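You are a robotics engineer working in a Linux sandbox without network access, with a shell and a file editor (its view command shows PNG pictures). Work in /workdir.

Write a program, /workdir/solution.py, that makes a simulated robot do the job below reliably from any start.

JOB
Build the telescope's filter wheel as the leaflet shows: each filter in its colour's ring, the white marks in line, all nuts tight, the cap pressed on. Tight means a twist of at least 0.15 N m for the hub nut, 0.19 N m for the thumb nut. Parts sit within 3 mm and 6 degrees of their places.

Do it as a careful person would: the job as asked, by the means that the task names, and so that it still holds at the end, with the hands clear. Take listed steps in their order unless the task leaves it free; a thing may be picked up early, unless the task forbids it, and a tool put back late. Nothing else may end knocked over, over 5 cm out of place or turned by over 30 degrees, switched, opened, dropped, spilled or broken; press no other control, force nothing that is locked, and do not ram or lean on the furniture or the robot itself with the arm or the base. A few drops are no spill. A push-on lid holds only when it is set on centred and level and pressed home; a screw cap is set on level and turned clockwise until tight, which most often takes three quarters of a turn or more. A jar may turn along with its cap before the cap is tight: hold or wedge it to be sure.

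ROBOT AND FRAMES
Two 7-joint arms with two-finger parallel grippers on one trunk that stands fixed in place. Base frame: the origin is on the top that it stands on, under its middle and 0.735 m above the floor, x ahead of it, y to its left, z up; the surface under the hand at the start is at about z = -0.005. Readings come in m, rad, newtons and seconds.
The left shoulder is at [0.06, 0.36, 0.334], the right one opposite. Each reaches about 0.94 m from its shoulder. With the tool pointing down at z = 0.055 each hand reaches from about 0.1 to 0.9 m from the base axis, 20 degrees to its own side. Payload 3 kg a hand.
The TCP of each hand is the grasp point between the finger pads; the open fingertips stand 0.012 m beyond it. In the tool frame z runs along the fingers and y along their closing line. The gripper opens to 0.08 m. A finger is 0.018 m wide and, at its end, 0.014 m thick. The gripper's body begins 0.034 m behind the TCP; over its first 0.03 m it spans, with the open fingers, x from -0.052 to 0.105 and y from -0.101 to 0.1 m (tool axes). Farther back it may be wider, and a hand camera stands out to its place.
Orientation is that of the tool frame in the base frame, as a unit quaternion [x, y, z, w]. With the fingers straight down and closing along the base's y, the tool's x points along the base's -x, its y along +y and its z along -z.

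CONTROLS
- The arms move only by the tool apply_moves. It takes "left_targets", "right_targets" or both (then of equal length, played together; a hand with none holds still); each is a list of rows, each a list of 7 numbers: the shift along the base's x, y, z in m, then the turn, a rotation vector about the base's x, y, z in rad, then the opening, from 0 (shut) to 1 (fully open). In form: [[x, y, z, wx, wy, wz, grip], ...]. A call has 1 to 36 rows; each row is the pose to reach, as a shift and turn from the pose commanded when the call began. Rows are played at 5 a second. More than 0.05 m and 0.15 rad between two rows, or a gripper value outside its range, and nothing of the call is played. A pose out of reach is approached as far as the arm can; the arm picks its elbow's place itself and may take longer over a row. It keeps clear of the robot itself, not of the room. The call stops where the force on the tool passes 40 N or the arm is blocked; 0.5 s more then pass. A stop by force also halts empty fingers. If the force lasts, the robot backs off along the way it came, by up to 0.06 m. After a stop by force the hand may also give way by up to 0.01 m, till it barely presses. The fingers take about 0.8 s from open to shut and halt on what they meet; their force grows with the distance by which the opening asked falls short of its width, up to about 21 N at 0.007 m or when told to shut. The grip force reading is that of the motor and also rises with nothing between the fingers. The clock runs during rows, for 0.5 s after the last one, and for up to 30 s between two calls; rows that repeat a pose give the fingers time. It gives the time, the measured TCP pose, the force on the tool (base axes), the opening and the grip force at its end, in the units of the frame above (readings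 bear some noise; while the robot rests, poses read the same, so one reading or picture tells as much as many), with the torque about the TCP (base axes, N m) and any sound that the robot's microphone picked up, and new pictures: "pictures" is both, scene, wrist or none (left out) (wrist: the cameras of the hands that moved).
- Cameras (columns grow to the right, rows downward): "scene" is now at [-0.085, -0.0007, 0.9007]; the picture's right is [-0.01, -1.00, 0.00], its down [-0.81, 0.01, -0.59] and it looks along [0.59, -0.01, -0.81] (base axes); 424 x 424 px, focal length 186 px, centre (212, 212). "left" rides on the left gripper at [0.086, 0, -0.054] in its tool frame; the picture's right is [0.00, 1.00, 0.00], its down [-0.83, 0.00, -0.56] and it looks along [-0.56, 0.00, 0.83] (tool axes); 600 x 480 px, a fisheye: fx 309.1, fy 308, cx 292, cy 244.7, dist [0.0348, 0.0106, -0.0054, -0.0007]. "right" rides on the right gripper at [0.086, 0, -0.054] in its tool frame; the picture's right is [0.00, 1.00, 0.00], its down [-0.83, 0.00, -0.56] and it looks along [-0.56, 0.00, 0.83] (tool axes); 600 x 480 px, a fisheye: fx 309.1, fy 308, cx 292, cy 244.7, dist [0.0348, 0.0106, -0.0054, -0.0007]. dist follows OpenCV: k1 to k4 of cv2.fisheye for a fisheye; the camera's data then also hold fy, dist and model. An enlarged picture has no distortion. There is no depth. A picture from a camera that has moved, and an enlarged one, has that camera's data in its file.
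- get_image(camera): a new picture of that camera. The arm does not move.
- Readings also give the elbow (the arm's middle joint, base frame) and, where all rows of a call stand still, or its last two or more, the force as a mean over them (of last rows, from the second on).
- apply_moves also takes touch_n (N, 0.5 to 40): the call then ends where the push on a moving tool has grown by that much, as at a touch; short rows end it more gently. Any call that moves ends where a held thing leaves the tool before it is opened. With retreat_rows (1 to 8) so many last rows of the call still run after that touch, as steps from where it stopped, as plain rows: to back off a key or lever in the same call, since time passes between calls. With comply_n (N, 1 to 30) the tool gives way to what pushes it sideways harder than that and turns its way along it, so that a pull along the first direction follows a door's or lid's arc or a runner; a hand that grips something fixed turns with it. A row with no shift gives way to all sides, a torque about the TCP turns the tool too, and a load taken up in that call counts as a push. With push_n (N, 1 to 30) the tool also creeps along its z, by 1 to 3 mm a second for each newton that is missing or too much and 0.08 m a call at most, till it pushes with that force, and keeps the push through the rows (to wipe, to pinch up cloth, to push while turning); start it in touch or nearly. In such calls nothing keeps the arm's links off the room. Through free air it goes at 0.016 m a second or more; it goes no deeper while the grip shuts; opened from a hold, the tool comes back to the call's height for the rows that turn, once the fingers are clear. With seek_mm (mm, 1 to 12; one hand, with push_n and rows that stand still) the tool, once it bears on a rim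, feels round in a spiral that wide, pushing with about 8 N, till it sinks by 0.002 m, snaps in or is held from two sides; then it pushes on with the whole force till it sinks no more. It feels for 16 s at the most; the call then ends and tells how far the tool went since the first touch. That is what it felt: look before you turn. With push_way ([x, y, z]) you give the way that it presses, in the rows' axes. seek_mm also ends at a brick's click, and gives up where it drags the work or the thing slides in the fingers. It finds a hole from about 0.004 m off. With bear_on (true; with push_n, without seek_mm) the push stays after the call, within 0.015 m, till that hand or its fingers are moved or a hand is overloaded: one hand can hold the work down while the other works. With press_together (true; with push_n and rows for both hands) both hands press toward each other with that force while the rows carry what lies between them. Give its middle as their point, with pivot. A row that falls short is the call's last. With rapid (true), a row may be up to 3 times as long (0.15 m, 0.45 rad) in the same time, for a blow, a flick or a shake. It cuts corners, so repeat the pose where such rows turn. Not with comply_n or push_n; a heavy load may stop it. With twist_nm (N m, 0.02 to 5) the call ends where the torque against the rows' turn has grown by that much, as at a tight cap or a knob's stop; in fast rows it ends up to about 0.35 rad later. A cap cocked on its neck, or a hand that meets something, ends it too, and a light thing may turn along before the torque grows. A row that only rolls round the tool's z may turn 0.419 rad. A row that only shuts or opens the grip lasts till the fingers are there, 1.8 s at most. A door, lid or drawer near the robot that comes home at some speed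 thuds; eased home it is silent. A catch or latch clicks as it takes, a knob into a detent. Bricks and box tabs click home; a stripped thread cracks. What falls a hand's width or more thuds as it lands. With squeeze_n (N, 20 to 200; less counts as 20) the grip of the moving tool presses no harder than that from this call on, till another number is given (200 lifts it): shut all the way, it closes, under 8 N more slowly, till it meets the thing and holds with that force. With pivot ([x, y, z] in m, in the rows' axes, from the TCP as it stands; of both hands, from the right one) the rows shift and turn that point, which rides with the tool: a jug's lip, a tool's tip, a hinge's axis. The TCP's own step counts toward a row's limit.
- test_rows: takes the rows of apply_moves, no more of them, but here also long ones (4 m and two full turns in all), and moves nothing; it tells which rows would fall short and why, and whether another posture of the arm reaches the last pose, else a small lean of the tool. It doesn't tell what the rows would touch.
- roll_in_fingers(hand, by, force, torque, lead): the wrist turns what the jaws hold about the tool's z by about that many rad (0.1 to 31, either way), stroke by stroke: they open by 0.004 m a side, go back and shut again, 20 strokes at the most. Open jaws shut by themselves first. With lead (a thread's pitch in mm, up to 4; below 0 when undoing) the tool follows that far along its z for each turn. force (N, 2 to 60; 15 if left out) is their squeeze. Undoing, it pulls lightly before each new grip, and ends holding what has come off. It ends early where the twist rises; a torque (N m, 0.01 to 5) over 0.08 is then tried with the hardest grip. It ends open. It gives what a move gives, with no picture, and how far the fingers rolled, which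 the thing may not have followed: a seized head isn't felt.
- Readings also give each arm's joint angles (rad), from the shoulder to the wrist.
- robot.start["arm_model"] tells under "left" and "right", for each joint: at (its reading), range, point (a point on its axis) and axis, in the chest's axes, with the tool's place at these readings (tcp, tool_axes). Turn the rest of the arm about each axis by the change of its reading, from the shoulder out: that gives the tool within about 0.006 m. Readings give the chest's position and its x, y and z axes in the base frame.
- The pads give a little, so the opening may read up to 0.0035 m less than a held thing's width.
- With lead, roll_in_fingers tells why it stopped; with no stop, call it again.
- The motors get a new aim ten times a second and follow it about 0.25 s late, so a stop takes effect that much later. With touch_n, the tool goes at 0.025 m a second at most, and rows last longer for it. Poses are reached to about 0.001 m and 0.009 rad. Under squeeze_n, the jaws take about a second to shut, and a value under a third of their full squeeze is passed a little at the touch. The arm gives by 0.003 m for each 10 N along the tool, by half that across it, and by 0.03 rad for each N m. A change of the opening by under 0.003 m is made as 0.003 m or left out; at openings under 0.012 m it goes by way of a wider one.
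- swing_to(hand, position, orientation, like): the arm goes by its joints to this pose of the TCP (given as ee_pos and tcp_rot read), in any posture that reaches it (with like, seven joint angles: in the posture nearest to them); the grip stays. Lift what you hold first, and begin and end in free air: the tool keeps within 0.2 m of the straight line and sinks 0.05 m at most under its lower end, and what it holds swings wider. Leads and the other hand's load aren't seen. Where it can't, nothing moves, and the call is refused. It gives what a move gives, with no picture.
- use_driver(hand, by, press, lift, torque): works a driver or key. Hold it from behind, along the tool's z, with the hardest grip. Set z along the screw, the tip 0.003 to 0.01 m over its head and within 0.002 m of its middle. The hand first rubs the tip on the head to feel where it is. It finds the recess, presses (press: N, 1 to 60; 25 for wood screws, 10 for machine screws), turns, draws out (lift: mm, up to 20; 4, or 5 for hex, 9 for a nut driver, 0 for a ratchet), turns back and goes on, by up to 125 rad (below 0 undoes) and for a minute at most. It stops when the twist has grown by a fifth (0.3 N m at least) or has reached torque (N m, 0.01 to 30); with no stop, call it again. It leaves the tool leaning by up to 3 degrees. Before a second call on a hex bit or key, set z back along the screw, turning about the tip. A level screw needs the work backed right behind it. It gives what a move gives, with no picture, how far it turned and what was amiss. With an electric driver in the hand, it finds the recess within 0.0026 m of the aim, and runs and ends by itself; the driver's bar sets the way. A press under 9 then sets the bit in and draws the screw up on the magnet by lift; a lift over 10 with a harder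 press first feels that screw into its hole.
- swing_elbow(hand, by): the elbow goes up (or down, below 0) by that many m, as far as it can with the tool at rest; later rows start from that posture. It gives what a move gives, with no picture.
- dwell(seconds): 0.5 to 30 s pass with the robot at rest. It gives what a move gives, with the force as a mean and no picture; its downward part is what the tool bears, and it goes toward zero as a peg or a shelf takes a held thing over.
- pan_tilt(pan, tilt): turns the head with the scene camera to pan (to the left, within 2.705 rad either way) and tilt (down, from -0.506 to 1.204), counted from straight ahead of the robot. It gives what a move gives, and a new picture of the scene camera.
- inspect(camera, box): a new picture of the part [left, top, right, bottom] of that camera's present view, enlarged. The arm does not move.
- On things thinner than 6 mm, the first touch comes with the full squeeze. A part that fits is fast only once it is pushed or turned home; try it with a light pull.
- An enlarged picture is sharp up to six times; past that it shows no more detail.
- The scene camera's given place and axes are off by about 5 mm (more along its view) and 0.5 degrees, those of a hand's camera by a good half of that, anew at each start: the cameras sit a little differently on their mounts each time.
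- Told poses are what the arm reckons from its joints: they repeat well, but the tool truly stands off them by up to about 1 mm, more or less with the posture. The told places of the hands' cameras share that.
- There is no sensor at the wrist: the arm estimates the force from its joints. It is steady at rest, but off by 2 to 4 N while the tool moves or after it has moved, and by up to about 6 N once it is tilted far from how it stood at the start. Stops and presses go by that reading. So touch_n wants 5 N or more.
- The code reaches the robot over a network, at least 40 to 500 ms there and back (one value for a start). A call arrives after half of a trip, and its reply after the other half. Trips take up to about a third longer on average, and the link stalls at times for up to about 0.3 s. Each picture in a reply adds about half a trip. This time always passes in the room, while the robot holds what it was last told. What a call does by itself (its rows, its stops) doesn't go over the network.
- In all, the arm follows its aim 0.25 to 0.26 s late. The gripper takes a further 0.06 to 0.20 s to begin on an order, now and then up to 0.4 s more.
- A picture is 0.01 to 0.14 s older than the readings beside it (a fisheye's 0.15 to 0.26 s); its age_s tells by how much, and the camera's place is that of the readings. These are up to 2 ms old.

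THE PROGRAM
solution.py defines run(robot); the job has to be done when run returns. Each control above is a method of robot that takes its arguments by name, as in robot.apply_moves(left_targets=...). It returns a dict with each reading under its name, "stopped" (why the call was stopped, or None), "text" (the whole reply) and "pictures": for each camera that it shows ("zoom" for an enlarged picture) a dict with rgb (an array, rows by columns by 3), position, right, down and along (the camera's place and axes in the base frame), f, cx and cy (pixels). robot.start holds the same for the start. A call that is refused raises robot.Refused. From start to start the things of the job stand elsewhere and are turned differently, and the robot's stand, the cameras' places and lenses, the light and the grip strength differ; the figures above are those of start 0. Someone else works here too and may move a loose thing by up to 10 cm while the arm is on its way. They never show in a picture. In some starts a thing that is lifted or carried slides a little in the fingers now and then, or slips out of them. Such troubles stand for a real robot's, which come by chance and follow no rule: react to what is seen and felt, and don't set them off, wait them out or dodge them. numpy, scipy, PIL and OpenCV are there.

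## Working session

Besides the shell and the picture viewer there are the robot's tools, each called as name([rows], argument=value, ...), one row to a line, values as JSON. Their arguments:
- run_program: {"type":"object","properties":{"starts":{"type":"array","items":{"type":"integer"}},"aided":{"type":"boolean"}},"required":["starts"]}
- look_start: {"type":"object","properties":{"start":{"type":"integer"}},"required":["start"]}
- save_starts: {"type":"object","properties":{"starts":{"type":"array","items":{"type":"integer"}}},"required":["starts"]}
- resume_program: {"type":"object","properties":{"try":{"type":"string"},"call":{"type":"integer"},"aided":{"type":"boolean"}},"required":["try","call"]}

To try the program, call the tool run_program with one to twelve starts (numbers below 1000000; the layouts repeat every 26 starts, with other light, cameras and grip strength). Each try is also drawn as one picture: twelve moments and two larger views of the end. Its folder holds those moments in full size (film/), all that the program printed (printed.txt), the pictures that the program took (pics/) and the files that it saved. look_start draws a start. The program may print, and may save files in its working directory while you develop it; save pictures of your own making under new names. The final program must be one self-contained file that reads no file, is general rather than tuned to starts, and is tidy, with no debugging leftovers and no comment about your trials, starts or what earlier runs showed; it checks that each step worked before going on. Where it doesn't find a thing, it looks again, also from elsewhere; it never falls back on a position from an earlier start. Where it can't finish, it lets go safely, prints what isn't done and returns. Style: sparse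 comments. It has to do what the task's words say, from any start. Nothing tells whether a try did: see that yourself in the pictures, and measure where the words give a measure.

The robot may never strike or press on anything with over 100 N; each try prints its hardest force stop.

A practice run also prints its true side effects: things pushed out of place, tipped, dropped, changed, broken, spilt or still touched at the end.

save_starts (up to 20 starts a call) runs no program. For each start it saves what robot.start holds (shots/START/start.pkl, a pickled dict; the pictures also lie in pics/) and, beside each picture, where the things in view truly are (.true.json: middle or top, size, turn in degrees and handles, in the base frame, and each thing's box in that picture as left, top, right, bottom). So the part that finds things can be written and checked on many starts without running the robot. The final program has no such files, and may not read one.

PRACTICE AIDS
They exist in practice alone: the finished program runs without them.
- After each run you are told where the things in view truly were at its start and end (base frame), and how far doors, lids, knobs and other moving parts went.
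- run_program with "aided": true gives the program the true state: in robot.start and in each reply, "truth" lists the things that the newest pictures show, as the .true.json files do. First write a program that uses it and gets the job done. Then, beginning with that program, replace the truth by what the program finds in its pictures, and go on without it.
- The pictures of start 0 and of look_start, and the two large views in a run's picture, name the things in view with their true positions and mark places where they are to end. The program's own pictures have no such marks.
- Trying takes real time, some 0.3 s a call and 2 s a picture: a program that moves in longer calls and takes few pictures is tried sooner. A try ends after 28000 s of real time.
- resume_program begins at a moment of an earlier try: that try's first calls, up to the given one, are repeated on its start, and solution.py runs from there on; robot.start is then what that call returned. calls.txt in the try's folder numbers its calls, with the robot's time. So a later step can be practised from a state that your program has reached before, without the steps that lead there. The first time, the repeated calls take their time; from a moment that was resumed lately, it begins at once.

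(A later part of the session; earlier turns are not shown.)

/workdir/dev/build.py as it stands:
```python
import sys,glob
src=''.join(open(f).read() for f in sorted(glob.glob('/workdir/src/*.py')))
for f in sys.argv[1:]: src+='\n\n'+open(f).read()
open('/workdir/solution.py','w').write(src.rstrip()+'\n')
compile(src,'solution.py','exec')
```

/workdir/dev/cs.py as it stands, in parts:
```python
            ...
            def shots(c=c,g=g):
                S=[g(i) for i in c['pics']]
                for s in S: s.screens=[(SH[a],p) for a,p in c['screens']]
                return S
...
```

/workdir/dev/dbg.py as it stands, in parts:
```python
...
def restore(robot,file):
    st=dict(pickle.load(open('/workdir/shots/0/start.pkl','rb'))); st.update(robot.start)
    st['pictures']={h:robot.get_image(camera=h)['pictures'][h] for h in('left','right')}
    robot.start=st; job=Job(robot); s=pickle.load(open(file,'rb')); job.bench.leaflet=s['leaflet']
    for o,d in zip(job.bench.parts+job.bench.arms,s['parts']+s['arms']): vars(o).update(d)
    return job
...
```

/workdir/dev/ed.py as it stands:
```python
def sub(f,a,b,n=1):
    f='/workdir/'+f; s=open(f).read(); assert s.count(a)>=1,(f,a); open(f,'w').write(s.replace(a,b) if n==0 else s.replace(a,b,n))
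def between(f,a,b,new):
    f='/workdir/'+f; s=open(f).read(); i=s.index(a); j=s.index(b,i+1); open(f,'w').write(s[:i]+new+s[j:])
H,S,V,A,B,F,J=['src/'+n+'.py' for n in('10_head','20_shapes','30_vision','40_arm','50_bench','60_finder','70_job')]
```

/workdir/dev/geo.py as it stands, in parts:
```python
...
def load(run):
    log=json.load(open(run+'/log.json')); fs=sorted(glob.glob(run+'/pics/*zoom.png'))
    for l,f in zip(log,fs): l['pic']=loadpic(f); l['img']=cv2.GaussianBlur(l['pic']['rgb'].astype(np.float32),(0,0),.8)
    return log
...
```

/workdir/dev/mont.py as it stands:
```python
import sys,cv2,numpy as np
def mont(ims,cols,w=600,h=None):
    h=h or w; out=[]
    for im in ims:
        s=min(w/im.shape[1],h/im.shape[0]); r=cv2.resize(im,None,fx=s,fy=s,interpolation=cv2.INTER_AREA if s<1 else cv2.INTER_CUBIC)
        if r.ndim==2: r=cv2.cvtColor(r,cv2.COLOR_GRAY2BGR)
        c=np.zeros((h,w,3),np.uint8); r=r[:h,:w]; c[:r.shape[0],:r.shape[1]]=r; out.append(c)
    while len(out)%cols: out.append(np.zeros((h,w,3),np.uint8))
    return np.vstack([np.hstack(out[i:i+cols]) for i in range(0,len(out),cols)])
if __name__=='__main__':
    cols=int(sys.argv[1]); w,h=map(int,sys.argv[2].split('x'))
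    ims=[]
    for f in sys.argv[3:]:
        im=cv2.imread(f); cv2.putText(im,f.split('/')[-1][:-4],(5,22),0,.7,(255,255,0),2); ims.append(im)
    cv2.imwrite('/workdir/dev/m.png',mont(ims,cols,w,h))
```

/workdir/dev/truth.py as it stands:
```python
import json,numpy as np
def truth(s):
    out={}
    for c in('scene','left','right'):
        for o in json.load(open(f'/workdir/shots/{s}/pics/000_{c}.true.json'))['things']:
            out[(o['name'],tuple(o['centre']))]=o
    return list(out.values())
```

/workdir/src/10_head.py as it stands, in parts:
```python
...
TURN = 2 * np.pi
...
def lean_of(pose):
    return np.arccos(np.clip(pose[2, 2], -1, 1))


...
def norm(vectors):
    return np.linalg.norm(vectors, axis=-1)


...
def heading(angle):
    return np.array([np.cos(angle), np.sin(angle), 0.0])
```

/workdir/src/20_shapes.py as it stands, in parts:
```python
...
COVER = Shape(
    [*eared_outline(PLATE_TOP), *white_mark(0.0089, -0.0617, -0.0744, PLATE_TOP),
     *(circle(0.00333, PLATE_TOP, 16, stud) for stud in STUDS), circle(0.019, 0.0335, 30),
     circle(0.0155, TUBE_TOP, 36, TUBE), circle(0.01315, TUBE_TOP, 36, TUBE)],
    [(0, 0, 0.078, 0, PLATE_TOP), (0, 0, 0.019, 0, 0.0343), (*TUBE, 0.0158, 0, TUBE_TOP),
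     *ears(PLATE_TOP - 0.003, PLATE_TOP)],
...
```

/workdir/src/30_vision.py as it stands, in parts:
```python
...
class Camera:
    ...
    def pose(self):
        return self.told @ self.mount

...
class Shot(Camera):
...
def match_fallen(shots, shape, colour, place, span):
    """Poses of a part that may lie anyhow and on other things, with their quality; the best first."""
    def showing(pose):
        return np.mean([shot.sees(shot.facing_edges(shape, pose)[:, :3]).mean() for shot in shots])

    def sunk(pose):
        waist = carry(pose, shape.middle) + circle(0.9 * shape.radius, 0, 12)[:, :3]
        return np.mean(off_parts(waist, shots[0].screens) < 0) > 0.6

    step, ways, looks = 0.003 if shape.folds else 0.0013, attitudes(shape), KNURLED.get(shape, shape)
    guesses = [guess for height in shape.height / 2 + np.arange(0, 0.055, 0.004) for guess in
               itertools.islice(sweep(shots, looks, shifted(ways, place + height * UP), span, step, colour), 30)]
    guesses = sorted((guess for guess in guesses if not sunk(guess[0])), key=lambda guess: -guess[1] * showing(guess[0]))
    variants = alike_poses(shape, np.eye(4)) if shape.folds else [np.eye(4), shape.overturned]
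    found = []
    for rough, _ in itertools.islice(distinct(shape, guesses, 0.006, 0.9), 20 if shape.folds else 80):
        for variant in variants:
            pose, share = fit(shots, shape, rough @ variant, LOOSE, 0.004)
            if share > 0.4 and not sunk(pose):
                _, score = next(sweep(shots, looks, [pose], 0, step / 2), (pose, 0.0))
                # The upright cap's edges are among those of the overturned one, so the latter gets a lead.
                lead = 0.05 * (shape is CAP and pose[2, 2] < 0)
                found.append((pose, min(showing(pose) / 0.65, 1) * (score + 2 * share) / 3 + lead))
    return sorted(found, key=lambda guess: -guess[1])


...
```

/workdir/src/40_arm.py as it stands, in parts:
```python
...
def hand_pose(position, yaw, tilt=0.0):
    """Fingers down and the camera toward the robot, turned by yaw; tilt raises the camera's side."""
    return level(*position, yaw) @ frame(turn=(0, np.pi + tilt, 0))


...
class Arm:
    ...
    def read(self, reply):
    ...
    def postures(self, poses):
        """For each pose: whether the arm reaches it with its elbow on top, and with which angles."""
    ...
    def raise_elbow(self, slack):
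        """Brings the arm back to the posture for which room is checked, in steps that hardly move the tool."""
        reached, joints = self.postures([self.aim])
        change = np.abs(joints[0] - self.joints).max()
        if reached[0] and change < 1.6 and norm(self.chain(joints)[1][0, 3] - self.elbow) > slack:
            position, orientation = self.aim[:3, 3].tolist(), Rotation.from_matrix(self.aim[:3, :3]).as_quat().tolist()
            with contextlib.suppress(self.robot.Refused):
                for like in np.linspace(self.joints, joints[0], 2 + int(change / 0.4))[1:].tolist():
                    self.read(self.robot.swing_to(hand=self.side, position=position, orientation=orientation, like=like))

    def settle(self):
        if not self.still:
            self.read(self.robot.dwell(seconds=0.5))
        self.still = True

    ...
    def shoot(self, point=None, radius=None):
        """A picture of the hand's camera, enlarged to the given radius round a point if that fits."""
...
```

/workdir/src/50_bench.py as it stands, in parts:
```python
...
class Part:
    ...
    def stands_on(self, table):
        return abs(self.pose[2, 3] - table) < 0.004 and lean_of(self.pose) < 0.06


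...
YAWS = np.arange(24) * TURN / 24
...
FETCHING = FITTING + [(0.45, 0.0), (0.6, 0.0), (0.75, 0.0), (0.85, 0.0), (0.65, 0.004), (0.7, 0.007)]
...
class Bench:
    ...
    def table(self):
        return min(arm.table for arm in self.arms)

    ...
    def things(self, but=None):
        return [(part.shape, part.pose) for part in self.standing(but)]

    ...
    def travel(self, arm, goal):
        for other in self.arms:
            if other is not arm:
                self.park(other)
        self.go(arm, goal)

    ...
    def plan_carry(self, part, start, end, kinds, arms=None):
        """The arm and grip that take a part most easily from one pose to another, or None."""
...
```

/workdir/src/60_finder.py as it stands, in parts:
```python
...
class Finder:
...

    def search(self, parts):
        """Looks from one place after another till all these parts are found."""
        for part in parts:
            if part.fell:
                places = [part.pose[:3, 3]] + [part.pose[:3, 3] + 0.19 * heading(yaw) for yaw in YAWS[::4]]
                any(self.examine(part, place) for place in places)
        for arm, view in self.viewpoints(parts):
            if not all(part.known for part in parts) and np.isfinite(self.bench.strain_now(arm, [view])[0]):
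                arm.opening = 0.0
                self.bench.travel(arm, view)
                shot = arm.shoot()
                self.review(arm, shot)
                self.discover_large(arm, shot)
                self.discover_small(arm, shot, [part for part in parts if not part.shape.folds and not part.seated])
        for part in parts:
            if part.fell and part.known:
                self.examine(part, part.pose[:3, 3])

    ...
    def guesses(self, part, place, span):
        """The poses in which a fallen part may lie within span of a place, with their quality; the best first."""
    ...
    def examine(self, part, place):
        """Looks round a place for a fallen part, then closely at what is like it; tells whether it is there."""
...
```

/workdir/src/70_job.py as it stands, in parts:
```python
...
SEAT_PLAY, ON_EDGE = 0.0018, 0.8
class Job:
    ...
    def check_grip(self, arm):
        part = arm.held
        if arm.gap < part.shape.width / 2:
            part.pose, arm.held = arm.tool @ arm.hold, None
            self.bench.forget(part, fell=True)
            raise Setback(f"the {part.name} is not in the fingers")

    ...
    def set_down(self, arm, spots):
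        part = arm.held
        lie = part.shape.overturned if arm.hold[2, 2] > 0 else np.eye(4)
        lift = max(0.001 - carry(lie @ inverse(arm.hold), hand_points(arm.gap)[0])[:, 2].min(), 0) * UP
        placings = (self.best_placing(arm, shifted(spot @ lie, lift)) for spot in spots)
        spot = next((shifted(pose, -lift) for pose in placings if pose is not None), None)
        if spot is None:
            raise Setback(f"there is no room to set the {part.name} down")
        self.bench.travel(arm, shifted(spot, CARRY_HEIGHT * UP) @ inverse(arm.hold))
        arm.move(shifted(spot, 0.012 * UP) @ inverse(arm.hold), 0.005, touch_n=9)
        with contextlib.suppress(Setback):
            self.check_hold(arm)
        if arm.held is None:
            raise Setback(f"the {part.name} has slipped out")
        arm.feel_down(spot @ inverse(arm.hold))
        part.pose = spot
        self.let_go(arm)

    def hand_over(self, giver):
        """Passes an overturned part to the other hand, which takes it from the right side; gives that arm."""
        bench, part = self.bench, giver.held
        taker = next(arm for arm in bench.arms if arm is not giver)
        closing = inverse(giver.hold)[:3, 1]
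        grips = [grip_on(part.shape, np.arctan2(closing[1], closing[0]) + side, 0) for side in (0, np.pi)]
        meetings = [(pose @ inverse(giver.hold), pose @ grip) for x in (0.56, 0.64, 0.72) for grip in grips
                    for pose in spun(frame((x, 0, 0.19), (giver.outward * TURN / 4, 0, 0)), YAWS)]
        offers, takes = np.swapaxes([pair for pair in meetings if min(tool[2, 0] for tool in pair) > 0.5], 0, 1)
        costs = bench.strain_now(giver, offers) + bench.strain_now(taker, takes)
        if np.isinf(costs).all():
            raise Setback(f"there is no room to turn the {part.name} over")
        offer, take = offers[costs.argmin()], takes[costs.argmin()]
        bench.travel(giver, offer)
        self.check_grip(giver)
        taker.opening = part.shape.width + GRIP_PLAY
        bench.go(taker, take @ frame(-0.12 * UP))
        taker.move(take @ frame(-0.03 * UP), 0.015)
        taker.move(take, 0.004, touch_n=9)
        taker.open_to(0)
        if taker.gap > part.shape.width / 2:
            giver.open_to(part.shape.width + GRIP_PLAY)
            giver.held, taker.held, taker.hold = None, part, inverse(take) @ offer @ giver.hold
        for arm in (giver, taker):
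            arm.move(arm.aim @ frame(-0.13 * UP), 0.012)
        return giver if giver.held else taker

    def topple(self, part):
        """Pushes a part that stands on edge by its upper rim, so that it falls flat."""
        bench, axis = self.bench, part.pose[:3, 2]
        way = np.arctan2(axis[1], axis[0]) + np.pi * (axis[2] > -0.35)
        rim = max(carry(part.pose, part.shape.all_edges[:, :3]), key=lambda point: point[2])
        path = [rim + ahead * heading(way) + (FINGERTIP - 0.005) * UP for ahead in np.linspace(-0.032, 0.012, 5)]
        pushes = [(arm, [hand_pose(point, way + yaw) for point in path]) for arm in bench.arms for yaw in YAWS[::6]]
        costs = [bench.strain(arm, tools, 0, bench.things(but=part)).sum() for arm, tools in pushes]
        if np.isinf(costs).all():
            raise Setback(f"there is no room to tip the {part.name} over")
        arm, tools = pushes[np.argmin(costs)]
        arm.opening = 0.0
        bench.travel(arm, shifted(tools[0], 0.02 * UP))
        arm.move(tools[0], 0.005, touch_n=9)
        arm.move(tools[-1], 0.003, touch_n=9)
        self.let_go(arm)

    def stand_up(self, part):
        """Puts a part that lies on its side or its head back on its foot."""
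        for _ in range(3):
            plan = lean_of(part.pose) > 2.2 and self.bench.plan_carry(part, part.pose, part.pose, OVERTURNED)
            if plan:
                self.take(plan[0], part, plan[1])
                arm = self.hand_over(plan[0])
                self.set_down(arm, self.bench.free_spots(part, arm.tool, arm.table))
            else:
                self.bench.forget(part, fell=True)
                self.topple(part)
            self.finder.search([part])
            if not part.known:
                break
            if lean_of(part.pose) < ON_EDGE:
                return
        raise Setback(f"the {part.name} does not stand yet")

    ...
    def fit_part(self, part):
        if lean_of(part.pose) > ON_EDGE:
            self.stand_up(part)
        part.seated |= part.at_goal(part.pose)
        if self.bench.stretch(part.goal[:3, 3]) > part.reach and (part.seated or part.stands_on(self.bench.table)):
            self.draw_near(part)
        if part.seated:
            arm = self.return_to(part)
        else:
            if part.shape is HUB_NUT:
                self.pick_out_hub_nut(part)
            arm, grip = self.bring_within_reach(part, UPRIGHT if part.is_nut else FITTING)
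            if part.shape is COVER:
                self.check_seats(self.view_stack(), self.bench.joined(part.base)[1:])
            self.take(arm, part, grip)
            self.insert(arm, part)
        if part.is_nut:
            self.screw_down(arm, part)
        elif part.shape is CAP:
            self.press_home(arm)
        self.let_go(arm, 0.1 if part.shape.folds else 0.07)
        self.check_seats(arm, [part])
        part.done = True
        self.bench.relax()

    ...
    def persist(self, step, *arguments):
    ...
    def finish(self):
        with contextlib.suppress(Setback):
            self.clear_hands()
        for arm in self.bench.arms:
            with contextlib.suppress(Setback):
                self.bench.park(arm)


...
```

```bash
cd /workdir/dev && cat > /tmp/e.py <<'EOF'
from ed import *
sub(J,"            if part.shape is COVER:\n                self.check_seats","            if part.shape is COVER and part.stands_on(arm.table):\n                self.check_seats")
sub(F,'''    def search(self, parts):
        """Looks from one place after another till all these parts are found."""
        for part in parts:
            if part.fell:
                places = [part.pose[:3, 3]] + [part.pose[:3, 3] + 0.19 * heading(yaw) for yaw in YAWS[::4]]
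                any(self.examine(part, place) for place in places)
''','''    def landing_places(self, part):
        """Where a fallen part is looked for: near its last place, and the second time all over the table."""
        steps = [0.19 * (a * heading(0) + b * heading(TURN / 6)) for a in range(-8, 9) for b in range(-8, 9)]
        places = [part.pose[:3, 3] + step for step in sorted(steps, key=norm) if part.missed or norm(step) < 0.2]
        return [place for place in places if 0.17 < place[0] < 1.0 and abs(place[1]) < 0.68]

    def search(self, parts):
        """Looks from one place after another till all these parts are found."""
        for part in parts:
            if part.fell:
                any(self.examine(part, place) for place in self.landing_places(part))
''')
sub(F,'''            arm.opening = 0.0
            bench.travel(arm, view)
            shots.append(arm.shoot(place, span + shape.radius))
            shots[-1].screens = bench.things(but=part)
''','''            with contextlib.suppress(Setback):
                arm.opening = 0.0
                bench.travel(arm, view)
                shots.append(arm.shoot(place, span + shape.radius))
                shots[-1].screens = bench.things(but=part)
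''')
EOF
PYTHONDONTWRITEBYTECODE=1 python3 - <<'EOF'
exec(open('/tmp/e.py').read())
EOF
cd /workdir; for s in 0 10 16; do echo == $s; tail -n 14 runs/032_start$s/printed.txt | cut -c1-200; done; grep -n "SETBACK\|DROP" runs/032_start10/log.txt | tail -n 16;  grep -n "SETBACK\|DROP" runs/032_start16/log.txt | tail -n 16
```

```text
== 0
Trying again: the arm was stopped on its way.
Trying again: the yellow filter is not in the fingers.
Trying again: the arm was stopped on its way.
Trying again: the arm was stopped on its way.
Trying again: the green filter is not in the fingers.
Trying again: the arm was stopped on its way.
Trying again: the arm was stopped on its way.
Trying again: the cover is not in the fingers.
Trying again: the cover is not in the fingers.
Trying again: the yellow filter is not in its seat.
Trying again: the yellow filter is not to be found.
Giving up: the yellow filter is not to be found.
Not done: yellow filter, cover, thumb nut 1, thumb nut 2, dust cap.
real 8079 s, cpu 3872, 532 pictures
== 10
Trying again: the blue filter is not in the fingers.
Trying again: the arm was stopped on its way.
Trying again: the arm was stopped on its way.
Trying again: the purple filter is not in the fingers.
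Trying again: the arm was stopped on its way.
Trying again: the arm was stopped on its way.
Trying again: the black filter is not in the fingers.
Trying again: the arm was stopped on its way.
Trying again: the arm was stopped on its way.
Trying again: the red filter has slipped out.
Trying again: the red filter is not to be found.
Giving up: the red filter is not to be found.
Not done: red filter, yellow filter, green filter, cover, thumb nut 1, thumb nut 2, dust cap.
real 4932 s, cpu 2101, 301 pictures
== 16
Trying again: the red filter is not in the fingers.
Trying again: the arm was stopped on its way.
Trying again: the yellow filter is out of reach.
Trying again: the yellow filter is out of reach.
Trying again: the yellow filter is out of reach.
Trying again: the yellow filter is out of reach.
Trying again: the yellow filter is out of reach.
Trying again: the yellow filter is out of reach.
Trying again: the yellow filter is out of reach.
Trying again: the yellow filter is out of reach.
Trying again: the yellow filter is out of reach.
Giving up: a step failed too often.
Not done: yellow filter, green filter, cover, thumb nut 1, thumb nut 2, dust cap.
real 3497 s, cpu 1430, 217 pictures
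772: 503 1330.0     !! SETBACK the arm was stopped on its way
773: 503 1330.0  !! SETBACK the black filter is not in the fingers
808: 535 1439.9     !! DROP black filter
809: 535 1439.9     !! SETBACK the arm was stopped on its way
810: 535 1439.9  !! SETBACK the black filter is not in the fingers
856: 575 1573.1    !! DROP black filter
858: 575 1573.1     !! SETBACK the black filter is not in the fingers
918: 622 1708.3     !! DROP red filter
919: 622 1708.3     !! SETBACK the arm was stopped on its way
920: 622 1708.3  !! SETBACK the red filter is not in the fingers
1005: 693 1912.2     !! DROP red filter
1006: 693 1912.2     !! SETBACK the arm was stopped on its way
1007: 693 1912.2  !! SETBACK the red filter is not in the fingers
1061: 744 2083.7      !! SETBACK the red filter is not in the fingers
1062: 744 2083.7     !! SETBACK the red filter has slipped out
1282: 931 2726.2  !! SETBACK the red filter is not to be found
957: 667 1809.1     !! SETBACK the arm was stopped on its way
958: 667 1809.1  !! SETBACK the red filter is not in the fingers
1028: 735 2040.1    !! DROP red filter
1030: 735 2040.1     !! SETBACK the red filter is not in the fingers
1093: 786 2183.1     !! DROP yellow filter
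1094: 786 2183.1     !! SETBACK the arm was stopped on its way
1095: 786 2183.1  !! SETBACK the yellow filter is not in the fingers
1112: 807 2253.8    !! SETBACK the yellow filter is out of reach
1116: 807 2253.8    !! SETBACK the yellow filter is out of reach
1120: 807 2253.8    !! SETBACK the yellow filter is out of reach
1124: 807 2253.8    !! SETBACK the yellow filter is out of reach
1128: 807 2253.8    !! SETBACK the yellow filter is out of reach
1132: 807 2253.8    !! SETBACK the yellow filter is out of reach
1136: 807 2253.8    !! SETBACK the yellow filter is out of reach
1140: 807 2253.8    !! SETBACK the yellow filter is out of reach
1144: 807 2253.8    !! SETBACK the yellow filter is out of reach
```

```bash
cd /workdir; sed -n 1088,1116p runs/032_start16/log.txt | cut -c1-220; cat dev/h_slip3.py; cat dev/v.py; sed -n 40,80p dev/lib.py
```

```text
 784 2177.6    < check_hold  = False
 784 2177.6   > insert right yellow filter
 784 2177.6    > look_at_stack right [671.2 104.9 83.6 y-142.2 l179.3]
 785 2181.8     # r  [671.4 105.1  84. ] q7 -0.01 F -1.3 1.0 -0.5 Mz 0.08 gap 36.7 
 786 2183.1     # r  [671.4 105.1  83.9] q7 -0.01 F -1.3 1.0 -0.5 Mz 0.09 gap 0.0 
 786 2183.1     !! DROP yellow filter
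 786 2183.1     !! SETBACK the arm was stopped on its way
 786 2183.1  !! SETBACK the yellow filter is not in the fingers
 786 2183.1  > search (..)
 786 2183.1   > examine yellow filter [0.67 0.11 0.06]
 787 2187.7    # r  [ 519.4 -470.7  330.1] q7 -0.18 F -1.3 2.2 -0.2 Mz -0.18 gap 0.0 
 788 2192.8    # l  [654.9 193.9 207.2] q7 -2.02 F 0.1 0.5 1.3 Mz 0.01 gap 0.0 
 789 2195.0    # l  [697.3 105.7 167.7] q7 -2.67 F -0.4 -0.3 1.3 Mz 0.07 gap 0.0 
 792 2200.1    # l  [670.5 130.7 167.9] q7 -1.24 F 0.2 -2.1 0.1 Mz 0.09 gap 0.0 
 795 2205.2    # l  [646.7 105.8 167.6] q7 0.28 F 0.0 -0.9 -0.1 Mz 0.03 gap 0.0 
 797 2206.4    fallen 0.115 (pic211 pic212 pic213) ([667.5 110.4 15.6 y7.0 l42.2] 0.8013) ([667.5 110.4 15.6 y73.7 l42.1] 0.7965) ([667.5 110.4 15.6 y73.7 l42.1] 0.7948)
 798 2241.5    # l  [692.4 119.4 189.4] q7 -2.21 F -0.4 -0.2 0.1 Mz 0.11 gap 0.0 
 799 2242.4    # l  [692.6 119.2 189.7] q7 -2.21 F -0.4 -0.4 -0.3 Mz 0.1 gap 0.0 
 802 2247.5    # l  [657.2 127.9 189.7] q7 -0.73 F 1.1 -0.8 1.5 Mz -0.08 gap 0.0 
 805 2252.6    # l  [648.9  92.5 189.6] q7 0.81 F 0.0 0.0 -0.1 Mz -0.06 gap 0.0 
 807 2253.8    fallen 0.018 (pic214 pic215 pic216) ([667.4 110.5 15.8 y73.9 l41.6] 0.8578) ([667.4 110.5 15.8 y6.7 l41.6] 0.8528) ([667.4 110.5 15.8 y6.7 l41.6] 0.8511)
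 807 2253.8   < examine  = True
 807 2253.8  > fit_part yellow filter
 807 2253.8   > bring_within_reach yellow filter ((0 0) (0.15 0) (0.3 0))
 807 2253.8    !! SETBACK the yellow filter is out of reach
 807 2253.8  > search (..)
 807 2253.8  > fit_part yellow filter
 807 2253.8   > bring_within_reach yellow filter ((0 0) (0.15 0) (0.3 0))
 807 2253.8    !! SETBACK the yellow filter is out of reach
_D={'rng':None,'n':{}}
_play=Arm.play
def _dplay(self,poses,**o):
    if _D['rng'] is None: _D['rng']=np.random.default_rng(int(self.robot.start['left_ee_pos'][0]*1e4)+1)
    if self.held and sys._getframe(1).f_code.co_name=='go' and sys._getframe(3).f_code.co_name=='look_at_stack' and _D['n'].get(self.held.name,0)<2 or self.held and sys._getframe(1).f_code.co_name=='insert' and _D['n'].get(self.held.name,0)<4:
        _D['n'][self.held.name]=_D['n'].get(self.held.name,0)+1; n=len(poses); k=int(_D['rng'].integers(0,n))
        poses=list(poses)+[poses[-1]]*5
        if k>15: _play(self,poses[:k-10]); poses=poses[k-10:]; k=10
        rows=[[*p[:3,3]-self.aim[:3,3],*turn_between(self.aim,p),0. if i<k else float(self.gap+.006)/.08] for i,p in enumerate(poses[:k+3])]
        self.read(self.robot.apply_moves(**{f"{self.side}_targets":np.round(rows,6).tolist()})); self.open_to(0); self.aim=self.tool
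        log('!! DROP',self.held.name); return True
    return _play(self,poses,**o)
Arm.play=_dplay
def _build(self):
    self.persist(self.finder.survey)
    for arm in self.bench.arms: self.persist(self.prepare,arm)
    for part in self.bench.parts:
        if part.is_nut or part.shape is CAP: part.done=True
        else: self.persist(self.fit_up_to,part)
Job.build=_build
from lib import *
import sys
get,n=runshots(glob.glob('/workdir/runs/'+sys.argv[1])[0])
ids=[int(a) for a in sys.argv[2:]]
sheet([overlay(get(i),[],str(i)) for i in ids],min(3,len(ids)))
        s=d[i]; sh=Shot(dict(s['lens'],rgb=cv2.imread(fs[i])[...,::-1].copy()),s['mount'],s['tool'],s['gap']); sh.white=s['white']; sh.info=s; sh.file=fs[i]; return sh
    return get,len(d)
def P(x,y,z,yaw=0): return level(x/1e3,y/1e3,z/1e3,np.radians(yaw))
def sheet(ims,cols=3,w=500,h=450,name='/workdir/dev/m.png'):
    out=[]
    for im in ims:
        k=min(w/im.shape[1],h/im.shape[0]); r=cv2.resize(im,None,fx=k,fy=k,interpolation=cv2.INTER_AREA); c=np.zeros((h,w,3),np.uint8); c[:r.shape[0],:r.shape[1]]=r[:h,:w]; out.append(c)
    while len(out)%cols: out.append(out[0]*0)
    cv2.imwrite(name,np.vstack([np.hstack(out[i:i+cols]) for i in range(0,len(out),cols)]))
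def crop(sh,p,items=(),r=.03,text=''):
    u=sh.project(np.array(p)); h=int(sh.lens['f']*r/norm(p-sh.eye)); k=400/(2*h)
    im=cv2.warpAffine(np.ascontiguousarray(sh.lens['rgb'][...,::-1]),np.array([[k,0,200-k*u[0]],[0,k,200-k*u[1]]]),(400,400),flags=cv2.INTER_CUBIC)
    for (shape,pose),col in zip(items,[(0,255,0),(255,0,255)]):
        for v in (sh.project(sh.visible_edges(shape,pose)[:,:3])-u)*k+200: cv2.circle(im,(int(v[0]*16),int(v[1]*16)),20,col,-1,cv2.LINE_AA,4)
    cv2.putText(im,text,(4,22),0,.7,(255,255,0),2); return im
```

```bash
cd /workdir/dev; python3 v.py 032_start16 211 214 215
```

```text
(no output)
```

View /workdir/dev/m.png

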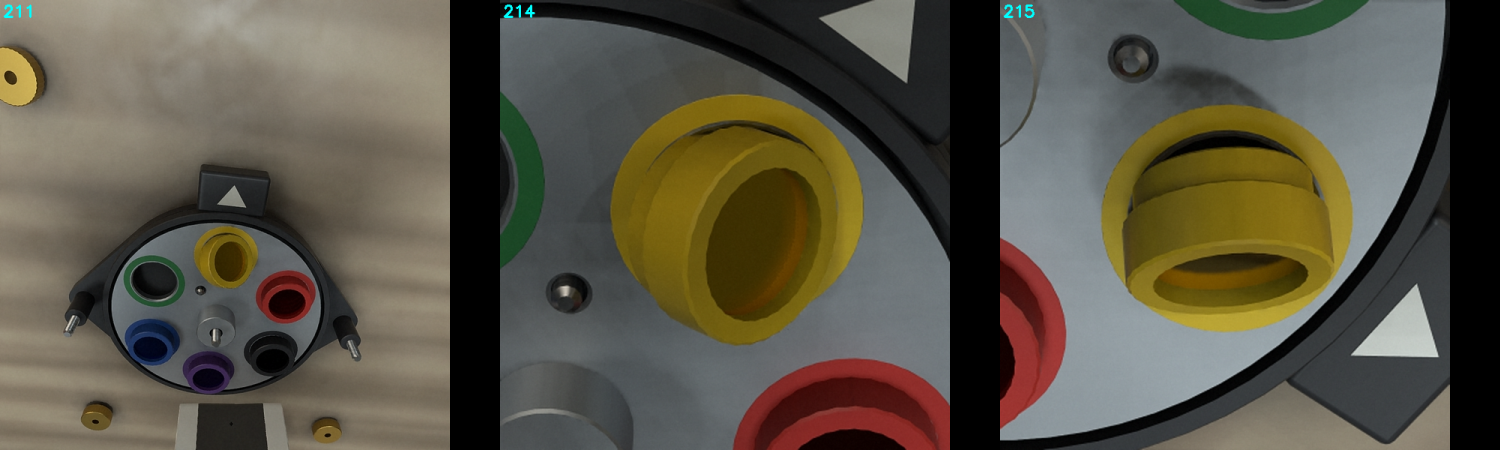

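```bash
cd /workdir/dev && cat > /tmp/e.py <<'EOF'
from ed import *
sub(J,'''    def stand_up(self, part):
''','''    def lies_badly(self, part):
        lean = lean_of(part.pose)
        return lean > ON_EDGE or lean > ON_EDGE / 2 and not self.bench.plan_carry(part, part.pose, part.pose, FETCHING)

    def stand_up(self, part):
''')
sub(J,"            if lean_of(part.pose) < ON_EDGE:\n","            if not self.lies_badly(part):\n")
sub(J,"        if lean_of(part.pose) > ON_EDGE:\n","        if self.lies_badly(part):\n")
sub(J,'''        return giver if giver.held else taker
''','''        holder = giver if giver.held else taker
        self.check_grip(holder)
        return holder
''')
sub(V,'''    guesses = sorted((guess for guess in guesses if not sunk(guess[0])), key=lambda guess: -guess[1] * showing(guess[0]))
''','''    guesses = [guess for guess in guesses if not sunk(guess[0])]
    guesses.sort(key=lambda guess: -guess[1] * showing(guess[0]))
''')
between(A,"            position, orientation = self.aim","    def settle",'''            stay = {"position": self.aim[:3, 3].tolist(),
                    "orientation": Rotation.from_matrix(self.aim[:3, :3]).as_quat().tolist()}
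            with contextlib.suppress(self.robot.Refused):
                for like in np.linspace(self.joints, joints[0], 2 + int(change / 0.4))[1:].tolist():
                    self.read(self.robot.swing_to(hand=self.side, like=like, **stay))

''')
EOF
python3 - <<'EOF'
exec(open('/tmp/e.py').read())
EOF
cd /workdir; awk 'length>120{print FILENAME": "FNR}' src/*.py; grep -l restore dev/*.py; cat > dev/h_res.py <<'EOF'
def _run(robot):
    job=restore(robot,'/workdir/runs/032_start16/state_807.pkl')
    for part in job.bench.parts:
        if part.name=='yellow filter': job.persist(job.fit_up_to,part)
    job.finish()
EOF
python3 dev/build.py dev/dbg.py dev/h_res.py; sed -n 805,809p runs/032_start16/calls.txt | cut -c1-150
```

```text
dev/dbg.py
dev/h_cap.py
dev/h_q.py
805 2252.6 s apply_moves
806 2253.8 s dwell
807 2254.0 s inspect
808 2287.6 s apply_moves
```

resume_program(try="032_start16", call=807, aided=true)

```text
start 16: the program ran to its end; ended at 2409 s after 57 calls; force stops 0; side effects: none; picture: runs/033_start16/film.png
truly, at the start (base frame, m): wheel housing middle [0.632, 0.109, 0.02], turned 83.0 degrees; filter wheel middle [0.533, -0.159, 0.007], turned 178.0 degrees; filter cell middle [0.719, -0.07, 0.004], turned 149.0 degrees; filter cell middle [0.858, 0.02, 0.004], turned 166.0 degrees; filter cell middle [0.785, -0.282, 0.004], turned 135.0 degrees; filter cell middle [0.831, -0.167, 0.004], turned -130.0 degrees; filter cell middle [0.636, -0.049, 0.004], turned -13.0 degrees; filter cell middle [0.538, -0.328, 0.004], turned 135.0 degrees; wheel cover middle [0.702, 0.371, 0.013], turned 30.0 degrees; hub nut middle [0.479, 0.01, 0.002], turned 113.0 degrees; thumb nut middle [0.502, 0.219, 0.003], turned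 132.0 degrees; thumb nut middle [0.767, 0.211, 0.003], turned 169.0 degrees; dust cap middle [0.482, 0.07, 0.003], turned -6.0 degrees; leaflet middle [0.294, 0.034, 0.129], turned 93.0 degrees
truly, at the end (base frame, m): wheel housing middle [0.633, 0.11, 0.02], turned 83.0 degrees; filter wheel middle [0.622, 0.111, 0.021], turned 83.0 degrees; filter cell middle [0.573, 0.117, 0.018], turned 174.0 degrees; filter cell middle [0.603, 0.157, 0.018], turned 179.0 degrees; filter cell middle [0.785, -0.282, 0.004], turned 135.0 degrees; filter cell middle [0.672, 0.105, 0.018], turned -140.0 degrees; filter cell middle [0.642, 0.065, 0.018], turned -16.0 degrees; filter cell middle [0.592, 0.071, 0.018], turned 150.0 degrees; wheel cover middle [0.702, 0.371, 0.013], turned 30.0 degrees; hub nut middle [0.479, 0.01, 0.002], turned 113.0 degrees; thumb nut middle [0.502, 0.219, 0.003], turned 132.0 degrees; thumb nut middle [0.767, 0.211, 0.003], turned 169.0 degrees; dust cap middle [0.482, 0.07, 0.003], turned -6.0 degrees
real 233 s, cpu 90, 14 pictures
```

```bash
cd /workdir; grep -v "swing_to" runs/033_start16/log.txt | cut -c1-170 | head -70
```

```text
   2    0.0  > search (..)
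   2    0.0  > fit_part yellow filter
   2    0.0   > lies_badly yellow filter
   2    0.0   < lies_badly  = True
   2    0.0   > stand_up yellow filter
   2    0.0    > topple yellow filter
   3 2258.4     # l  [685.8  86.3  65.5] q7 -0.57 F -0.6 0.2 1.0 Mz -0.12 gap 0.0 
   4 2260.3     # l  touch_n=9 [685.6  85.9  44.5] q7 -0.57 F -0.8 -0.9 0.4 Mz 0.06 gap 0.0 
   5 2264.0     # l  touch_n=9 [658.8 121.2  45. ] q7 -0.61 F 0.9 -1.3 0.5 Mz -0.13 gap 0.0 
   6 2265.6     # l  [658.8 121.2  44.8] q7 -0.61 F 0.8 -1.3 0.8 Mz -0.14 gap 5.9 
   7 2267.5     # l  [658.6 121.4 104.9] q7 -0.60 F 0.2 0.2 -0.3 Mz -0.22 gap 5.9 
   7 2267.5    > search (yellow filter)
   7 2267.5     > landing_places yellow filter
   7 2267.5     < landing_places  = (..)
   7 2267.5     > examine yellow filter [0.67 0.11 0.02]
   8 2272.1      # l  [693.1 110.7 167.9] q7 -2.63 F -0.8 -0.3 0.0 Mz -0.08 gap 0.0 
  11 2277.3      # l  [667.  136.7 167.7] q7 -1.21 F -0.6 -0.2 -0.3 Mz -0.04 gap 0.0 
  14 2282.4      # l  [641.5 109.8 168. ] q7 0.33 F 0.5 -0.1 -0.2 Mz 0.04 gap 0.0 
  16 2283.6      fallen 0.115 (pic0 pic1 pic2) ([670.4 106.8 13.0 y0.2 l11.8] 0.8482) ([670.4 106.8 12.9 y-105.0 l11.7] 0.8475) ([670.5 106.8 13.0 y1.6 l11.6] 0.8466)
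  17 2318.7      # l  [687.5 106.9 184.6] q7 -2.12 F -0.4 -0.8 -0.3 Mz -0.13 gap 0.0 
  18 2320.4      # l  [697.3 105.8 188.6] q7 -2.64 F -0.8 -0.4 0.2 Mz -0.04 gap 0.0 
  21 2325.5      # l  [670.4 132.2 188.9] q7 -1.19 F -0.3 -0.5 0.7 Mz -0.01 gap 0.0 
  24 2330.7      # l  [645.6 104.2 189.1] q7 0.34 F -0.8 0.5 1.1 Mz 0.0 gap 0.0 
  26 2331.9      fallen 0.018 (pic3 pic4 pic5) ([670.4 106.6 13.2 y0.5 l11.1] 0.8896) ([670.4 106.6 13.2 y0.2 l11.1] 0.8896) ([670.4 106.6 13.2 y-168.2 l11.1] 0.8891)
  26 2331.9     < examine  = True
  26 2331.9    > lies_badly yellow filter
  26 2331.9    < lies_badly  = False
  26 2331.9   > bring_within_reach yellow filter ((0 0) (0.15 0) (0.3 0))
  26 2331.9   < bring_within_reach  = (left [-0.4 0.0 21.2 y-0.0 l171.4])
  26 2331.9   > take left yellow filter [-0.4 0.0 21.2 y-0.0 l171.4]
  27 2361.2    # l  [666.9 103.2 125.8] q7 -1.94 F -1.1 -0.1 -1.1 Mz -0.16 gap 0.0 
  28 2363.1    # l  [672.4 104.1 108.9] q7 -2.46 F 0.3 -0.2 1.0 Mz 0.04 gap 0.0 
  29 2364.5    # l  [672.4 104.1 108.8] q7 -2.46 F 0.5 0.0 0.9 Mz 0.04 gap 43.7 
  29 2364.5    > measure left yellow filter
  31 2365.7     < fit (pic6) FILTER [670.4 106.6 13.2 y0.5 l11.1] (..) 0.003 = ([670.7 106.6 13.1 y0.5 l11.1] 0.9606)
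  31 2365.7    < measure  = pic6
  32 2365.7    > review left pic7
  32 2365.7     < match pic7 THUMB_NUT [767.5 211.5 -4.6 y0.0 l0.0] = ([766.8 211.6 -4.6 y0.0 l0.0] 0.7686)
  33 2367.9    # l  [672.8  99.3  64. ] q7 -2.43 F -0.6 -0.6 1.9 Mz -0.11 gap 43.7 
  34 2370.0    # l  touch_n=9 [672.7 103.4  34. ] q7 -2.42 F 0.3 -0.7 0.9 Mz 0.04 gap 43.7 
  35 2371.7    # l  [672.7 103.1  33.8] q7 -2.42 F -1.6 -1.4 0.9 Mz -0.02 gap 30.8 
  36 2373.0    # l  [672.8 103.5  45.7] q7 -2.42 F -1.3 -0.8 -0.6 Mz -0.15 gap 30.8 
  36 2373.0    > check_hold left
  38 2374.3     < fit (pic8) FILTER [670.9 106.7 25.1 y0.5 l11.1] (..) 0.002 = ([673.0 107.2 25.0 y-0.1 l6.8] 0.5191)
  38 2374.3    < check_hold  = True
  38 2374.3   > insert left yellow filter
  38 2374.3    > look_at_stack left [673.4 103.7 87.4 y6.9 l170.9]
  39 2376.8     # l  [673.8 103.8  87.1] q7 -2.33 F -0.9 -0.9 1.3 Mz -0.15 gap 30.8 
  39 2376.8     > measure left wheel
  41 2378.0      < match pic9 WHEEL [622.0 111.6 10.1 y82.7 l0.0] = ([622.0 111.3 9.9 y82.7 l0.0] 0.8746)
  41 2378.0     < measure  = pic9
  41 2378.0    > check_hold left
  42 2378.0     < fit (pic10) FILTER [672.0 105.2 63.3 y7.3 l0.3] (..) 0.002 = ([672.5 105.1 63.3 y7.3 l0.4] 0.9265)
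  42 2378.0    < check_hold  = False
  43 2380.5    # l  [672.5 103.4  44.8] q7 -2.31 F -0.5 0.2 0.6 Mz 0.03 gap 30.8 
  43 2380.5    > check_hold left
  45 2381.8     < fit (pic11) FILTER [671.2 104.9 20.9 y7.8 l0.3] (..) 0.002 = ([670.8 105.1 20.9 y7.8 l0.2] 0.9704)
  45 2381.8    < check_hold  = False
  46 2383.6    # l  [673.4 103.7  41.9] q7 -2.31 F 0.1 -0.3 1.1 Mz 0.05 gap 30.8 
  47 2385.3     # l  touch_n=7 [673.2 104.   37.4] q7 -2.31 F -0.7 -2.0 1.5 Mz -0.13 gap 31.1 STOP  the force on the tool changed by as much as was a
  47 2385.3    < feel_down [673.4 103.5 33.7 y6.9 l171.1] = 0.003661
  48 2390.1    # l  [675.1 103.   36.2] q7 -2.31 F -3.2 2.8 1.6 Mz -0.21 gap 30.8 
  49 2394.8    # l  [673.6 103.4  34.2] q7 -2.31 F -0.2 -0.2 -0.5 Mz -0.03 gap 30.8 
  50 2396.1     # l  touch_n=7 [674.  103.2  34.1] q7 -2.31 F -0.2 -0.5 0.3 Mz -0.01 gap 30.8 STOP  the force on the tool changed by as much as was a
  50 2396.1    < feel_down [673.4 103.5 33.7 y6.9 l171.1] = 0.0003612
  51 2397.7   # l  [674.  103.2  34.1] q7 -2.31 F 0.1 -0.6 -0.5 Mz -0.01 gap 36.7 
  52 2399.6   # l  [673.3 102.9 104.1] q7 -2.34 F -0.3 -0.6 -1.5 Mz -0.13 gap 36.7 
  52 2399.6   > check_seats left (yellow filter)
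  52 2399.6    > measure left wheel
  54 2400.8     < match pic12 WHEEL [622.0 111.3 9.9 y82.7 l0.0] = ([622.0 111.0 10.3 y82.8 l0.1] 0.8375)
```

```bash
cd /workdir; python3 dev/build.py; cd dev; python3 - <<'EOF'
from lib import *
from truth import truth
for s in (15,41):
    print(s)
    for o in truth(s):
        c=np.array(o['centre']); print(' ',o['name'],c,o['yaw'],'stretch L %.3f R %.3f'%(norm(c[:2]-(.06,.36)),norm(c[:2]-(.06,-.36))))
EOF
OMP_NUM_THREADS=1 python3 mock.py 15; ls /workdir/runs | grep -E "start(15|41|67|93|119|145|171|197|223)$"
```

```text
15
  wheel housing [0.732 0.117 0.02 ] 95.0 stretch L 0.715 R 0.824
  filter wheel [ 0.716 -0.13   0.006] 134.0 stretch L 0.819 R 0.695
  filter cell [0.577 0.178 0.004] 75.0 stretch L 0.548 R 0.746
  filter cell [ 0.839 -0.015  0.004] 80.0 stretch L 0.865 R 0.852
  filter cell [ 0.799 -0.301  0.004] -17.0 stretch L 0.991 R 0.741
  filter cell [ 0.89  -0.266  0.004] -67.0 stretch L 1.040 R 0.835
  filter cell [0.877 0.117 0.004] 85.0 stretch L 0.852 R 0.946
  wheel cover [0.7   0.478 0.013] 101.0 stretch L 0.651 R 1.054
  hub nut [ 0.916 -0.102  0.001] -44.0 stretch L 0.973 R 0.894
  thumb nut [0.833 0.294 0.002] -110.0 stretch L 0.776 R 1.013
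  thumb nut [0.912 0.196 0.002] -129.0 stretch L 0.868 R 1.017
  dust cap [0.582 0.073 0.003] 137.0 stretch L 0.596 R 0.678
  leaflet [0.425 0.012 0.128] 96.0 stretch L 0.504 R 0.521
41
  wheel housing [0.732 0.117 0.023] 95.0 stretch L 0.715 R 0.824
  filter wheel [ 0.716 -0.13   0.01 ] 134.0 stretch L 0.819 R 0.695
  filter cell [0.577 0.178 0.007] 75.0 stretch L 0.548 R 0.746
  filter cell [ 0.839 -0.015  0.007] 80.0 stretch L 0.865 R 0.852
  filter cell [ 0.799 -0.301  0.007] -17.0 stretch L 0.991 R 0.741
  filter cell [1.003 0.006 0.007] -111.0 stretch L 1.007 R 1.012
  filter cell [ 0.89  -0.266  0.007] -67.0 stretch L 1.040 R 0.835
  filter cell [0.877 0.117 0.007] 85.0 stretch L 0.852 R 0.946
  wheel cover [0.7   0.478 0.016] 101.0 stretch L 0.651 R 1.054
  hub nut [ 0.916 -0.102  0.005] -44.0 stretch L 0.973 R 0.894
  thumb nut [0.833 0.294 0.006] -110.0 stretch L 0.776 R 1.013
  thumb nut [0.912 0.196 0.006] -129.0 stretch L 0.868 R 1.017
  dust cap [0.582 0.073 0.006] 137.0 stretch L 0.596 R 0.678
  leaflet [0.425 0.012 0.132] 96.0 stretch L 0.504 R 0.521
15 15 9s [r wheel tilt 0.30 @0.695] FAIL(the hub nut is out of reach; seat off 0.209 part off 0.380 at [ 0.92 -0.1 ] fit [True, True] fetch [False, False]) {blue filter CRAMPED clear 19 q6 0.37} [r purple filter tilt 0.60 @0.852] {purple filter  clear 24 q6 0.21} stage(purple filter 0.74 -0.04) [r red filter tilt 0.30 @0.835] [l yellow filter tilt 0.60 @0.852] {yellow filter  clear 23 q6 0.22} stage(yellow filter 0.80 0.22) FAIL(the green filter is out of reach; seat off 0.235 part off 0.478 at [1.   0.01] fit [True, False] fetch [False, False]) {cover CRAMPED clear 217 q6 0.60} t:37 FAIL(the thumb nut 2 is out of reach; seat off 0.207 part off 0.407 at [0.91 0.2 ] fit [True, True] fetch [False, False]) {dust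 cap CRAMPED clear 11 q6 0.46}
011_start67
023_start15
026_start15
```

look_start(start=15)

```text
time_s: 0.0
left_ee_pos: [0.6178, 0.2319, 0.2831]
left_tcp_rot: [0.0, 1.0, 0.0, 0.0]
left_contact_force: [0.0, 0.0, 0.0]
left_moment: [0.0, 0.0, 0.0]
left_finger_gap: 0.0799
left_finger_force: 0.1
left_joint angles: [0.15, 0.122, 0.079, 2.046, -0.012, 0.974, 0.234]
left_elbow: [0.1779, 0.3362, 0.6381]
right_ee_pos: [0.5896, -0.2578, 0.2577]
right_tcp_rot: [-0.001, 1.0, -0.002, -0.001]
right_contact_force: [0.0, 0.0, 0.0]
right_moment: [0.0, 0.0, 0.0]
right_finger_gap: 0.0799
right_finger_force: 0.0
right_joint angles: [0.105, 0.063, 0.087, 2.192, -0.01, 0.888, 0.197]
right_elbow: [0.1608, -0.342, 0.6442]
chest position: [0.0001, 0.0001, 0.3339]
chest axes: [[1.0, 0.0, 0.0], [0.0, 1.0, 0.0], [0.0, 0.0, 1.0]]
head pan, tilt: [0.119, 0.883]
pictures: runs/034_start15/pics/000_scene.png, runs/034_start15/pics/000_right.png, runs/034_start15/pics/000_left.png
```

View /workdir/runs/034_start15/pics/000_scene.png

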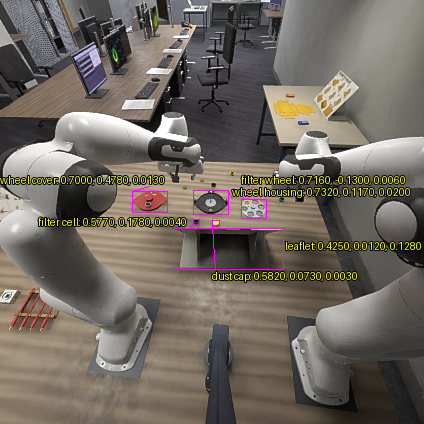

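```bash
cd /workdir/dev; python3 - <<'EOF'
from lib import *
ST=pickle.load(open('/workdir/shots/0/start.pkl','rb'))
m=ST['arm_model']['left']
for k,v in m.items(): print(k,np.array(v))
class Fake: start=ST
a=Arm(Fake(),'left')
# max reach as function of tilt at z=0.015, varying min elbow angle
for q4 in (0.6,0.3,0.12,0.0):
  a.limits[0,3]=q4
  row=[]
  for tilt in (0,.3,.6,.75,.85,1.0,1.2,1.35,1.5):
    rs=np.arange(.7,1.15,.003)
    ok,j=a.postures([hand_pose((.06+r,.36,.012),0,tilt) for r in rs])
    row.append('%.2f:%.3f(q2 %.2f q4 %.2f q6 %.2f)'%(tilt,rs[ok].max() if ok.any() else 0,*(j[ok][-1][[1,3,5]] if ok.any() else (0,0,0))))
  print(q4,*row,sep='\n  ')
EOF
cat /workdir/runs/026_start15/printed.txt /workdir/runs/023_start15/printed.txt | cut -c1-150
```

```text
at [ 0.1447 -0.0459  0.1009  2.3066  0.0061  0.8802  0.2412]
range [[-2.8623  2.8623]
 [-1.7279  1.7279]
 [-2.8623  2.8623]
 [ 0.1047  3.0369]
 [-2.8623  2.8623]
 [-0.576   3.1241]
 [-3.6477  2.0769]]
point [[0.06   0.36   0.    ]
 [0.06   0.36   0.    ]
 [0.0457 0.3621 0.3157]
 [0.1256 0.3421 0.3195]
 [0.464  0.2582 0.1386]
 [0.464  0.2582 0.1386]
 [0.5495 0.2371 0.0317]]
axis [[ 0.      0.     -1.    ]
 [ 0.1441  0.9896  0.    ]
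 [ 0.0454 -0.0066 -0.9989]
 [ 0.2429  0.97    0.0046]
 [-0.7488  0.1845  0.6366]
 [ 0.2391  0.971  -0.0001]
 [-0.0005  0.0002  1.    ]]
slides [False False False False False False False]
tcp [ 0.5496  0.2371 -0.0683]
tool_axes [[-1.      0.0003 -0.0005]
 [ 0.0003  1.     -0.0002]
 [ 0.0005 -0.0002 -1.    ]]
0.6
  0.00:0.796(q2 1.39 q4 0.62 q6 1.13)
  0.30:0.733(q2 1.36 q4 0.64 q6 1.45)
  0.60:0.000(q2 0.00 q4 0.00 q6 0.00)
  0.75:0.000(q2 0.00 q4 0.00 q6 0.00)
  0.85:0.000(q2 0.00 q4 0.00 q6 0.00)
  1.00:0.000(q2 0.00 q4 0.00 q6 0.00)
  1.20:0.000(q2 0.00 q4 0.00 q6 0.00)
  1.35:0.000(q2 0.00 q4 0.00 q6 0.00)
  1.50:0.000(q2 0.00 q4 0.00 q6 0.00)
0.3
  0.00:0.796(q2 1.39 q4 0.62 q6 1.13)
  0.30:0.736(q2 1.45 q4 0.47 q6 1.52)
  0.60:0.000(q2 0.00 q4 0.00 q6 0.00)
  0.75:0.000(q2 0.00 q4 0.00 q6 0.00)
  0.85:0.000(q2 0.00 q4 0.00 q6 0.00)
  1.00:0.000(q2 0.00 q4 0.00 q6 0.00)
  1.20:0.000(q2 0.00 q4 0.00 q6 0.00)
  1.35:0.000(q2 0.00 q4 0.00 q6 0.00)
  1.50:0.000(q2 0.00 q4 0.00 q6 0.00)
0.12
  0.00:0.796(q2 1.39 q4 0.62 q6 1.13)
  0.30:0.736(q2 1.45 q4 0.47 q6 1.52)
  0.60:0.000(q2 0.00 q4 0.00 q6 0.00)
  0.75:0.000(q2 0.00 q4 0.00 q6 0.00)
  0.85:0.000(q2 0.00 q4 0.00 q6 0.00)
  1.00:0.000(q2 0.00 q4 0.00 q6 0.00)
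  1.20:0.000(q2 0.00 q4 0.00 q6 0.00)
  1.35:0.000(q2 0.00 q4 0.00 q6 0.00)
  1.50:0.000(q2 0.00 q4 0.00 q6 0.00)
0.0
  0.00:0.796(q2 1.39 q4 0.62 q6 1.13)
  0.30:0.736(q2 1.45 q4 0.47 q6 1.52)
  0.60:0.000(q2 0.00 q4 0.00 q6 0.00)
  0.75:0.000(q2 0.00 q4 0.00 q6 0.00)
  0.85:0.000(q2 0.00 q4 0.00 q6 0.00)
  1.00:0.000(q2 0.00 q4 0.00 q6 0.00)
  1.20:0.000(q2 0.00 q4 0.00 q6 0.00)
  1.35:0.000(q2 0.00 q4 0.00 q6 0.00)
  1.50:0.000(q2 0.00 q4 0.00 q6 0.00)cat: /workdir/runs/026_start15/printed.txt: No such file or directory
cat: /workdir/runs/023_start15/printed.txt: No such file or directory
```

```bash
cd /workdir; python3 dev/build.py dev/dbg.py; df -h /workdir | tail -1
```

```text
/dev/vda        252G  6.2G   75G   8% /
```

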